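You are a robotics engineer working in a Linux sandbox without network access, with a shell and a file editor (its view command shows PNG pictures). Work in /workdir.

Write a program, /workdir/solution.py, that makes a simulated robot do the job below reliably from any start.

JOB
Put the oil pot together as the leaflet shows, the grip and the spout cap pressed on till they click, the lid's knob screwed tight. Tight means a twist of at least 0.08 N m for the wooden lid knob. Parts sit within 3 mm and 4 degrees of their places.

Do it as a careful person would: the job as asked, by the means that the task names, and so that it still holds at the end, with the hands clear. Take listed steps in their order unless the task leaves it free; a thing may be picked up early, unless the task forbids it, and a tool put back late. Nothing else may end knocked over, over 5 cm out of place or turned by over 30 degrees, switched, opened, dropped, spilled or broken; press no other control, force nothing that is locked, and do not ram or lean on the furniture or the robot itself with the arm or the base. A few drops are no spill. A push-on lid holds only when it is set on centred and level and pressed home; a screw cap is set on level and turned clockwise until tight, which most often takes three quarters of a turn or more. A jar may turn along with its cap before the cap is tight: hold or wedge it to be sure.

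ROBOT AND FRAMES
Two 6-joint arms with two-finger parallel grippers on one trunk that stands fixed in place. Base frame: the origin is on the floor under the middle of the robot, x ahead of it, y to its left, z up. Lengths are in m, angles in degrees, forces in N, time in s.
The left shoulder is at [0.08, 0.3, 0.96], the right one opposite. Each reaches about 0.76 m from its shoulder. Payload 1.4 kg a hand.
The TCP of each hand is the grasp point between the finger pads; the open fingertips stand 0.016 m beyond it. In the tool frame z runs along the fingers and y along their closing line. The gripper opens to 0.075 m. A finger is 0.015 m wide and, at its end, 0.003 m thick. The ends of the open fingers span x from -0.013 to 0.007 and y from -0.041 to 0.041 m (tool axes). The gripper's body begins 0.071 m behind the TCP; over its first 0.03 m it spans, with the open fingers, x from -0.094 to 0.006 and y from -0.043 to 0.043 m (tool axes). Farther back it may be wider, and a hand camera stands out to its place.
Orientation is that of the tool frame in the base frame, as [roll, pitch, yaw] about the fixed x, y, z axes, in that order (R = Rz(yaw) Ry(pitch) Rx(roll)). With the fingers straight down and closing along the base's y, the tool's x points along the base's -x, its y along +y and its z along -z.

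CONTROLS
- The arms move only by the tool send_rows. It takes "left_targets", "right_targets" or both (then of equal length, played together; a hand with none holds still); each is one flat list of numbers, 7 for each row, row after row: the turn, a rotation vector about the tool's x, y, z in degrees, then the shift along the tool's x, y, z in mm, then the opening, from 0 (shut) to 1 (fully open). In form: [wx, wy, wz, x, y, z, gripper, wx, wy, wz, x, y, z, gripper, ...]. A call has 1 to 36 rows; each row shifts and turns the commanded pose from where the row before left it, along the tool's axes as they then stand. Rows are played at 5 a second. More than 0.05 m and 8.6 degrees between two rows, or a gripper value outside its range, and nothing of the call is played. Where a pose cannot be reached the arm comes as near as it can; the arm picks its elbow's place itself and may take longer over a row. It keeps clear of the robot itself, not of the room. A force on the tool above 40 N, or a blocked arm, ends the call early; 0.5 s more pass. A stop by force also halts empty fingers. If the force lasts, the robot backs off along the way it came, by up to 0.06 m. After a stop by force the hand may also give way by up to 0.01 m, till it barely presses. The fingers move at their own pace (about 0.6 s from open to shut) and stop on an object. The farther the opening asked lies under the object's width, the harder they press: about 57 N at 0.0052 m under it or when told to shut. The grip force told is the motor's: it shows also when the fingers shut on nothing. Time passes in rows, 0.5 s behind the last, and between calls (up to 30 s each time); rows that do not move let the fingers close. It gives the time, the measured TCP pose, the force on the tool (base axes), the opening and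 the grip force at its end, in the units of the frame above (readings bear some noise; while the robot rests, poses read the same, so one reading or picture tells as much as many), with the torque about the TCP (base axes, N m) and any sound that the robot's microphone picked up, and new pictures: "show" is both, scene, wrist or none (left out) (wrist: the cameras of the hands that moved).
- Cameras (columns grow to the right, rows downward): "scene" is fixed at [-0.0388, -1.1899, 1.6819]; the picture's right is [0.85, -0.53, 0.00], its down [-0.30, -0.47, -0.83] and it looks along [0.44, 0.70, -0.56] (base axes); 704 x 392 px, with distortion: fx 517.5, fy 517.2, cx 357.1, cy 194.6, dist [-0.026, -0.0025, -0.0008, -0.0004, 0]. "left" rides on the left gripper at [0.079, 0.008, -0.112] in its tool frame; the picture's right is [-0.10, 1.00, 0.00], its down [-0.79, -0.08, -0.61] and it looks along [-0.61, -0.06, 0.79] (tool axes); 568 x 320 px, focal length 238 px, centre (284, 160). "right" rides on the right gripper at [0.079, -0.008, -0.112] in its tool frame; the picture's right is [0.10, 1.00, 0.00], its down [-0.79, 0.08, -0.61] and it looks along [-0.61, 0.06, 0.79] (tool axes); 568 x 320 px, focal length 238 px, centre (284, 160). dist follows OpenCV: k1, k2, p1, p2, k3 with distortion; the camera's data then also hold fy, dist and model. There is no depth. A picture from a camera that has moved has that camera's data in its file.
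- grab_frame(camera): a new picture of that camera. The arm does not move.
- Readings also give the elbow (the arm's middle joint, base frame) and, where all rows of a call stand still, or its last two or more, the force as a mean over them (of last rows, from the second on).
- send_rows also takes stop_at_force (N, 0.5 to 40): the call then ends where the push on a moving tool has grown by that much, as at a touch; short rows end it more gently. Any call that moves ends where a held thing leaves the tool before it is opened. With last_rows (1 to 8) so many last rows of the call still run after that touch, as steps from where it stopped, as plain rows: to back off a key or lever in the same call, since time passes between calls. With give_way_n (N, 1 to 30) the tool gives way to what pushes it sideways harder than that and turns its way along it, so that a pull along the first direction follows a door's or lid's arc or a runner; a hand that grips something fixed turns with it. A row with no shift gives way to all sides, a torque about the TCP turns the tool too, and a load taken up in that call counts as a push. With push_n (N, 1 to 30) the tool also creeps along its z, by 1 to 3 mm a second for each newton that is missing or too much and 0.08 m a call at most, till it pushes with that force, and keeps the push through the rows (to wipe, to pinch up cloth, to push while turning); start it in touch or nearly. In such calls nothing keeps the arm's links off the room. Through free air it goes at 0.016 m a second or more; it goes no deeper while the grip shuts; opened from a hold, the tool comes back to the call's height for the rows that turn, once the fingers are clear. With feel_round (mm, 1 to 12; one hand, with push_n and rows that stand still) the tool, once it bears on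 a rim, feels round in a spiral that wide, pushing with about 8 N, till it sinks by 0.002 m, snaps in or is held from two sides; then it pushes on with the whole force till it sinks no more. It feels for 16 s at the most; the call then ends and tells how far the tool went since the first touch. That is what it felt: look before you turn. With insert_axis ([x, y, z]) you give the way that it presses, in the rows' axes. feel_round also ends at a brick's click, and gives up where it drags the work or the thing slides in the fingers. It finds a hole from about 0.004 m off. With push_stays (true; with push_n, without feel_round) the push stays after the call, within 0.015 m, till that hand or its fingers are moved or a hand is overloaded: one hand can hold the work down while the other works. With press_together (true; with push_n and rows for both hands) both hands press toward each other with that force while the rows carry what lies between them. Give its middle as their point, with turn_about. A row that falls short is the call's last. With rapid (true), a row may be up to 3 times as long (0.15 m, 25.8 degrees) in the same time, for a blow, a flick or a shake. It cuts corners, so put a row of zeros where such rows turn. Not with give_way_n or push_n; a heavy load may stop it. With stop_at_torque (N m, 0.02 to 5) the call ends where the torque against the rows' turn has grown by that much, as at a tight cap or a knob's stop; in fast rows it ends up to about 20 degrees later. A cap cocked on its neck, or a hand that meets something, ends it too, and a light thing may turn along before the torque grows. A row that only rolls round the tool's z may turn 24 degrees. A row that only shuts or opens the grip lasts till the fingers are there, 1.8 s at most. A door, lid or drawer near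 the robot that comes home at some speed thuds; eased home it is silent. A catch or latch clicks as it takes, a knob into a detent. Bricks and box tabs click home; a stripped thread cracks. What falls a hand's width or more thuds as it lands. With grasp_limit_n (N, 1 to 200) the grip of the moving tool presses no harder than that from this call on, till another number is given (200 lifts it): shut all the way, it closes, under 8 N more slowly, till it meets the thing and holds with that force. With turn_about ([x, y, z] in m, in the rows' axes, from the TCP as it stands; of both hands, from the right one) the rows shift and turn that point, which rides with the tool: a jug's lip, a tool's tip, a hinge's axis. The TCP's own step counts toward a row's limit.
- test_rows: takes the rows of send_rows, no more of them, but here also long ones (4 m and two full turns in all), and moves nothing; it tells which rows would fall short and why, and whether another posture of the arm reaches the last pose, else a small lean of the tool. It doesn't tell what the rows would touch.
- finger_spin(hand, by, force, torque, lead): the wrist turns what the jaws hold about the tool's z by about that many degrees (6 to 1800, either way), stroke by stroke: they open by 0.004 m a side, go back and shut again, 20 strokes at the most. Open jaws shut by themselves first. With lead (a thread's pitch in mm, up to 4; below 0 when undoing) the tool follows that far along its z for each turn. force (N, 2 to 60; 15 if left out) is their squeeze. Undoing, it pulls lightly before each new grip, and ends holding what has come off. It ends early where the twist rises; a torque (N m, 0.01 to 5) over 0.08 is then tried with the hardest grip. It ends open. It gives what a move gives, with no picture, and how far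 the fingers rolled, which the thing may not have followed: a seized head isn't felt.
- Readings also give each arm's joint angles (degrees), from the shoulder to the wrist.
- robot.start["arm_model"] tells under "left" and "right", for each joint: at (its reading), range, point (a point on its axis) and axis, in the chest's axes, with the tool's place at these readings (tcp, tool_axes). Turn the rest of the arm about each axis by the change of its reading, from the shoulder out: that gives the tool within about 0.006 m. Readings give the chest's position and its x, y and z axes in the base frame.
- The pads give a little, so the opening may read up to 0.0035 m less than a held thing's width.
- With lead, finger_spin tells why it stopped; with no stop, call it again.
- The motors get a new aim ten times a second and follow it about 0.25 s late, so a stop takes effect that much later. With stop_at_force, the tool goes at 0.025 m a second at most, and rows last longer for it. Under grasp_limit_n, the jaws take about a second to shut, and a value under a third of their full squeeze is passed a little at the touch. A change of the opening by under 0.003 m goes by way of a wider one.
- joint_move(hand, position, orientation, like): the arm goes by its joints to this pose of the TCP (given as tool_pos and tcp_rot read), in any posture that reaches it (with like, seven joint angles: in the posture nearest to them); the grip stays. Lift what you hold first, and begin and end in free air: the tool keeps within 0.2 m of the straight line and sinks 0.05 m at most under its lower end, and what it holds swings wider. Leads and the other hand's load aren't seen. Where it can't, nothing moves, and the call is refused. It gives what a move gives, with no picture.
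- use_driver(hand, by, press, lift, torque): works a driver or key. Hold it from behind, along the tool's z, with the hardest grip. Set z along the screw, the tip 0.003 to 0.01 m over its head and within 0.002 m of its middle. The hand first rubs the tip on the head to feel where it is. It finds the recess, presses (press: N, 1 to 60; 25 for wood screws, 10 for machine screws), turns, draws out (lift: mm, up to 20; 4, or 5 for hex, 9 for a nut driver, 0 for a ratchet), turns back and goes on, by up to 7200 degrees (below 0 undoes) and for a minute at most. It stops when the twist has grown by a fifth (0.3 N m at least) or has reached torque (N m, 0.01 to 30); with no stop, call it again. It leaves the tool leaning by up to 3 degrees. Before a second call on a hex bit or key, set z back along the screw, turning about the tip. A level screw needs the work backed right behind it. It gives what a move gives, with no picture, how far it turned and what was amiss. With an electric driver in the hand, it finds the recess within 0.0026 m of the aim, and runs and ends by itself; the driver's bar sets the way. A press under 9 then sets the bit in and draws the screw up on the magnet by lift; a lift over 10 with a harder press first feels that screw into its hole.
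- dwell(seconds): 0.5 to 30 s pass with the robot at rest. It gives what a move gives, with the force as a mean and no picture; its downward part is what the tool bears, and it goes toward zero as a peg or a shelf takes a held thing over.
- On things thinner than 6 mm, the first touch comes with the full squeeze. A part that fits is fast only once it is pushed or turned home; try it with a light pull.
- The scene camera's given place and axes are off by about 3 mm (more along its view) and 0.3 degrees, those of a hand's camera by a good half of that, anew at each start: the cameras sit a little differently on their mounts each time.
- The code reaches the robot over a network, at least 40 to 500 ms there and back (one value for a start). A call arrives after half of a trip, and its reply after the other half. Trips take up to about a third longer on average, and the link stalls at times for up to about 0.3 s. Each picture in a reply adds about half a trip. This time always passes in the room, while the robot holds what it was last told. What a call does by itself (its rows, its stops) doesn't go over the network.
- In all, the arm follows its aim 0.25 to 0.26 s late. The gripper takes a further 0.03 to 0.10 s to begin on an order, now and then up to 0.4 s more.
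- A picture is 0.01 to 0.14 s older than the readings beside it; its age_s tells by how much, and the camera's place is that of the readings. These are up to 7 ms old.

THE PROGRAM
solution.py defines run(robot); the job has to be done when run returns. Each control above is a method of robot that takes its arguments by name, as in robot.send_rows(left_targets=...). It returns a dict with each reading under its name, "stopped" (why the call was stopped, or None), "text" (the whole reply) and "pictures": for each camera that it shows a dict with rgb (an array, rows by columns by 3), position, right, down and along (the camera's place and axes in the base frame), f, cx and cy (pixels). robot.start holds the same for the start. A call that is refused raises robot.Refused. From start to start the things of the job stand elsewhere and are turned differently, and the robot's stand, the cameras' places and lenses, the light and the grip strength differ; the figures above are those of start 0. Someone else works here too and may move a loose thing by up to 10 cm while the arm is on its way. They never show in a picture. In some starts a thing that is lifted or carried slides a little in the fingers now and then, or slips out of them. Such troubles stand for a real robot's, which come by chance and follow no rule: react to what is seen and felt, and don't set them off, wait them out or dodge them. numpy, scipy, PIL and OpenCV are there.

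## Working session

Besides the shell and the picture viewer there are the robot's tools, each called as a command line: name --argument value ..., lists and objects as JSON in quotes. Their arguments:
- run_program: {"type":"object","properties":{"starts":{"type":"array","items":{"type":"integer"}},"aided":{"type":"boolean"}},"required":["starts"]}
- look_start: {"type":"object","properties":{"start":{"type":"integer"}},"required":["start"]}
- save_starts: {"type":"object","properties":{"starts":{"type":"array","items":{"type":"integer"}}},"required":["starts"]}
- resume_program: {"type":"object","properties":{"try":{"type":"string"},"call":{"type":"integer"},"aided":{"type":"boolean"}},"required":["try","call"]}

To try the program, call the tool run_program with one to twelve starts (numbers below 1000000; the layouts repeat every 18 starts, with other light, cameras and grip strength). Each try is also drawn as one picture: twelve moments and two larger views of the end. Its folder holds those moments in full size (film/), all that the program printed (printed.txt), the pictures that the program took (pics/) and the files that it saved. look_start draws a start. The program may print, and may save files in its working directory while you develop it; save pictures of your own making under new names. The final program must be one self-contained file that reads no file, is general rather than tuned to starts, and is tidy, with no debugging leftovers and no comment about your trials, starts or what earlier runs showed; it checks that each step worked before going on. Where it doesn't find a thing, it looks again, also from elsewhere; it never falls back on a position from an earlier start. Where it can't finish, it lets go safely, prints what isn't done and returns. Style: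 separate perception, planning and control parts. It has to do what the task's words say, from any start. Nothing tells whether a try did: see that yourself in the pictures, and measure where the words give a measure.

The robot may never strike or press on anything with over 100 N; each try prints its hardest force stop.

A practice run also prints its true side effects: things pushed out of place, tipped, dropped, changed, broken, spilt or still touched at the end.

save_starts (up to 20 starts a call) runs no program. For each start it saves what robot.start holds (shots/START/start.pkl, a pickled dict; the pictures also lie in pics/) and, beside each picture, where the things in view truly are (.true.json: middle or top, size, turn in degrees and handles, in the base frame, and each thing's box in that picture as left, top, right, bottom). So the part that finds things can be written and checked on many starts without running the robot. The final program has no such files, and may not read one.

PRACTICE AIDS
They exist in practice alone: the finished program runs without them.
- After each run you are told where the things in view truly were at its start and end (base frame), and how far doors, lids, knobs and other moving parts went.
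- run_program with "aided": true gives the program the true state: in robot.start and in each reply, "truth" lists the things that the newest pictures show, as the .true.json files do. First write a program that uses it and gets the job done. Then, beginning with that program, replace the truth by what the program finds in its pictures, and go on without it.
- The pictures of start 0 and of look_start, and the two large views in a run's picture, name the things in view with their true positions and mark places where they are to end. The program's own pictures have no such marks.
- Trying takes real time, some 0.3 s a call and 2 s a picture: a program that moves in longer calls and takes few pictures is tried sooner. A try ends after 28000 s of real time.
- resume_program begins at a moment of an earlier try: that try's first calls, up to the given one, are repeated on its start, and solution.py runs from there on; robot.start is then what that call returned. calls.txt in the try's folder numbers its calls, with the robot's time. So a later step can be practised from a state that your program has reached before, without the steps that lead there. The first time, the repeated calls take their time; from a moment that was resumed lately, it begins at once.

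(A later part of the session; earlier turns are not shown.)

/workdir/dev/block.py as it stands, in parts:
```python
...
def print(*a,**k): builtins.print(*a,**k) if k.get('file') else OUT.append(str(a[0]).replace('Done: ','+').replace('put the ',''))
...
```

View /workdir/pics/ends.png

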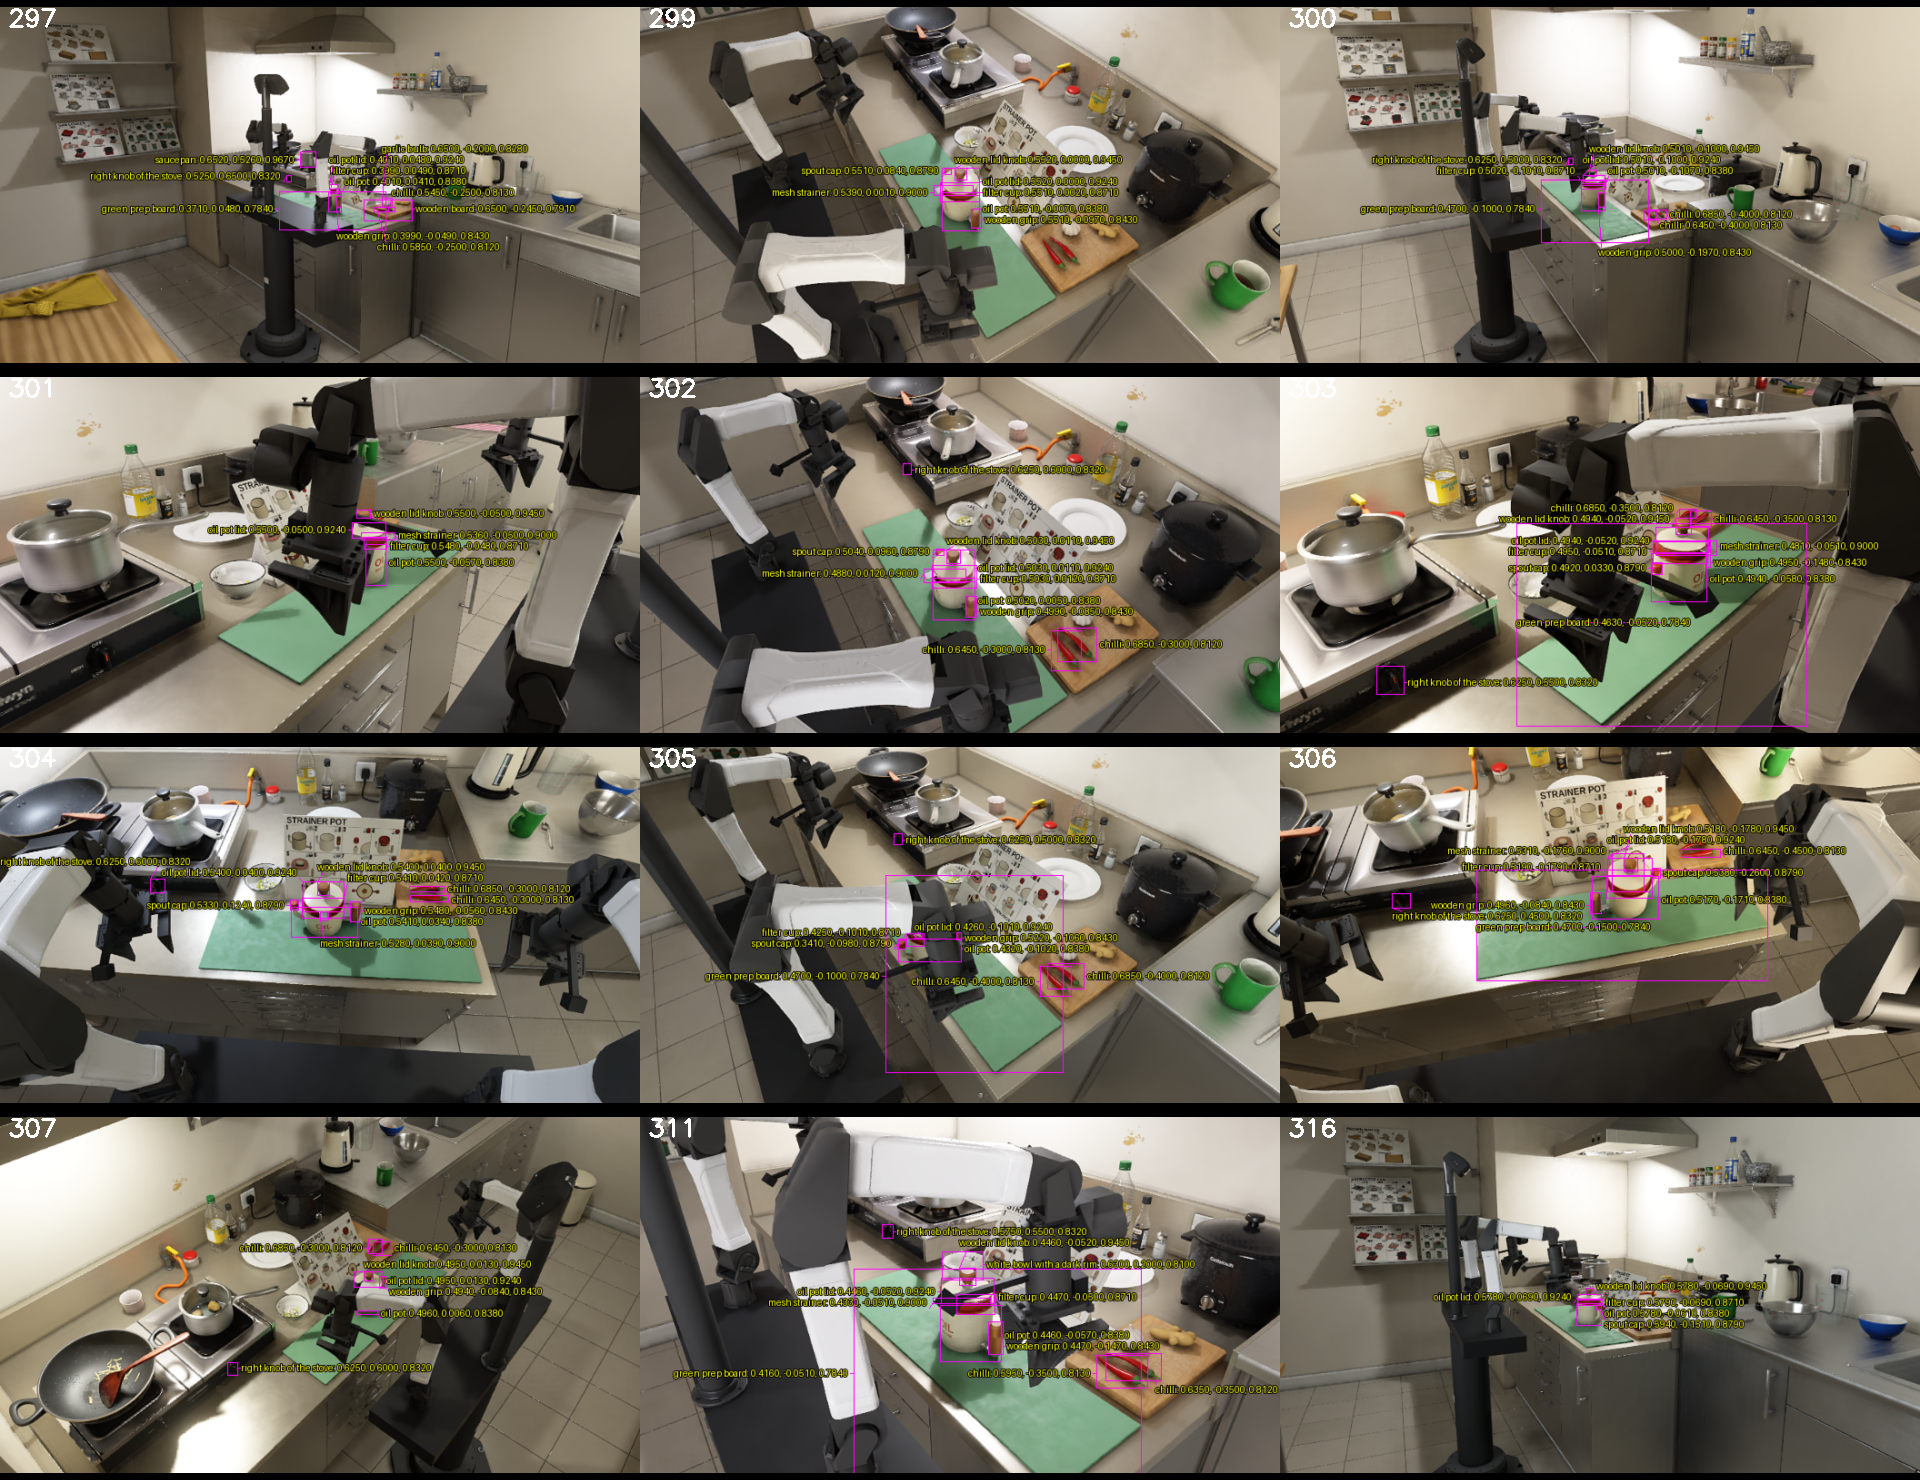

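```bash
cd /workdir && md5sum solution.py solution_051.py && wc -l solution.py && python -c "import ast;ast.parse(open('solution.py').read());print('parses')" && echo '--- imports' && grep -nE '^(import|from) ' solution.py; echo '--- file/truth/debug use'; grep -nEi 'open\(|truth|pickle|imwrite|\.save\(|np\.load|debug|TODO|start [0-9]|trial' solution.py; echo '--- prints'; grep -nE 'print\(' solution.py; echo '--- tail'; tail -60 solution.py
```

```text
5c969fb38d45dd0d75261871c649a094  solution.py
5c969fb38d45dd0d75261871c649a094  solution_051.py
2468 solution.py
parses
--- imports
8:import contextlib
9:import copy
10:import functools
11:import itertools
12:import re
13:from collections import namedtuple
15:import cv2
16:import numpy as np
17:from scipy.ndimage import gaussian_filter1d, maximum_filter1d
18:from scipy.spatial import ConvexHull, cKDTree
19:from scipy.spatial.transform import Rotation
--- file/truth/debug use
523:    """From 0 to 1, how well the colours across each edge (edges by trials by 3) match what it should show."""
633:    """Whether the colours (spots by trials by 3) may be those of the spots' materials."""
1228:        spot, trials = self.floor(self.middle(name)), []
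1230:            trial = copy.copy(self)
1231:            trial.mean, trial.covariance, trial.local = self.mean.copy(), self.covariance.copy(), dict(self.local)
1232:            trial.set_down(name, shifted(way, spot), 6)
1234:                trial.confirm(view, name, setting, 12)
1235:            fits = [fit for fit in (trial.fit(view, name, setting, 2) for view, setting in views) if fit]
1237:            trials.append((sum(fit.likeness for fit in fits), share, trial))
1238:            if trials[0][1] > 0.85 and name not in self.dropped and name not in SQUAT:
1240:        score, share, best = max(trials, key=lambda item: item[0])
1242:        rivals = [item[0] for item in trials if tilt_of(inverse(best.pose(name)) @ item[2].pose(name)) > 25 * DEG]
--- prints
2451:                print(f"Setback: {trouble}.")
2461:            print(f"Done: {steps.pop(0)[0]}.")
2464:        print("Not done: " + "; ".join(text for text, _ in steps) + "." if steps else "The oil pot is put together.")
--- tail
    def square_up(self, share, *names):
        """Straightens a part that is off by over this share of what the job allows; each time the share grows."""
        scene = self.scene
        self.lookout.locate("pot")
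        self.lookout.inspect_top()
        for name in names:
            off = scene.offset(name) > min(share + 0.05 * self.slides.count(name), 1)
            if off and (self.slide(name) or name == "strainer" and self.push_tab()):
                self.slides.append(name)
                return False
        return all(scene.offset(name) < 1 for name in names)

    def withdraw(self):
        """Sets down what is still held, and takes the hands clear."""
        self.empty_hands()
        for hand in HANDS:
            self.lookout.park(hand)
        return True

    def recover(self):
        """After a setback: notes what has slipped out of the fingers, and backs the hands off."""
        for arm in self.arms.values():
            name = self.scene.held_by(arm.hand)
            self.scene.mishaps[arm.hand].append(arm.reading.joints)
            with contextlib.suppress(*self.troubles):
                if name in CLICKING and arm.clicked:
                    self.scene.leave_on_pot(name)
                    arm.release(name, SEATS[name].depth)
                elif name and not arm.holds(name):
                    self.scene.lose(name)
                arm.back_off()

    def attempt(self, step):
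        """Repeats the step, recovering from setbacks, till it is done. Tells whether it is."""
        for arm in self.arms.values():
            arm.clicked = False
            self.scene.mishaps[arm.hand].clear()
        for _ in range(self.ATTEMPTS):
            try:
                if step():
                    return True
            except self.troubles as trouble:
                print(f"Setback: {trouble}.")
                self.recover()
        return False

    def run(self):
        steps = [("find the parts", self.lookout.survey)]
        steps += [(f"put the {name} on", functools.partial(self.mount, name)) for name in SEATS]
        steps += [("screw the knob tight", self.tighten),
                  ("set the strainer and the lid straight", functools.partial(self.square_up, 0.42, "strainer", "lid"))]
        while steps and self.attempt(steps[0][1]):
            print(f"Done: {steps.pop(0)[0]}.")
        if not self.attempt(self.withdraw):
            steps.append(("take the hands clear", None))
        print("Not done: " + "; ".join(text for text, _ in steps) + "." if steps else "The oil pot is put together.")


def run(robot):
    Job(robot).run()
```

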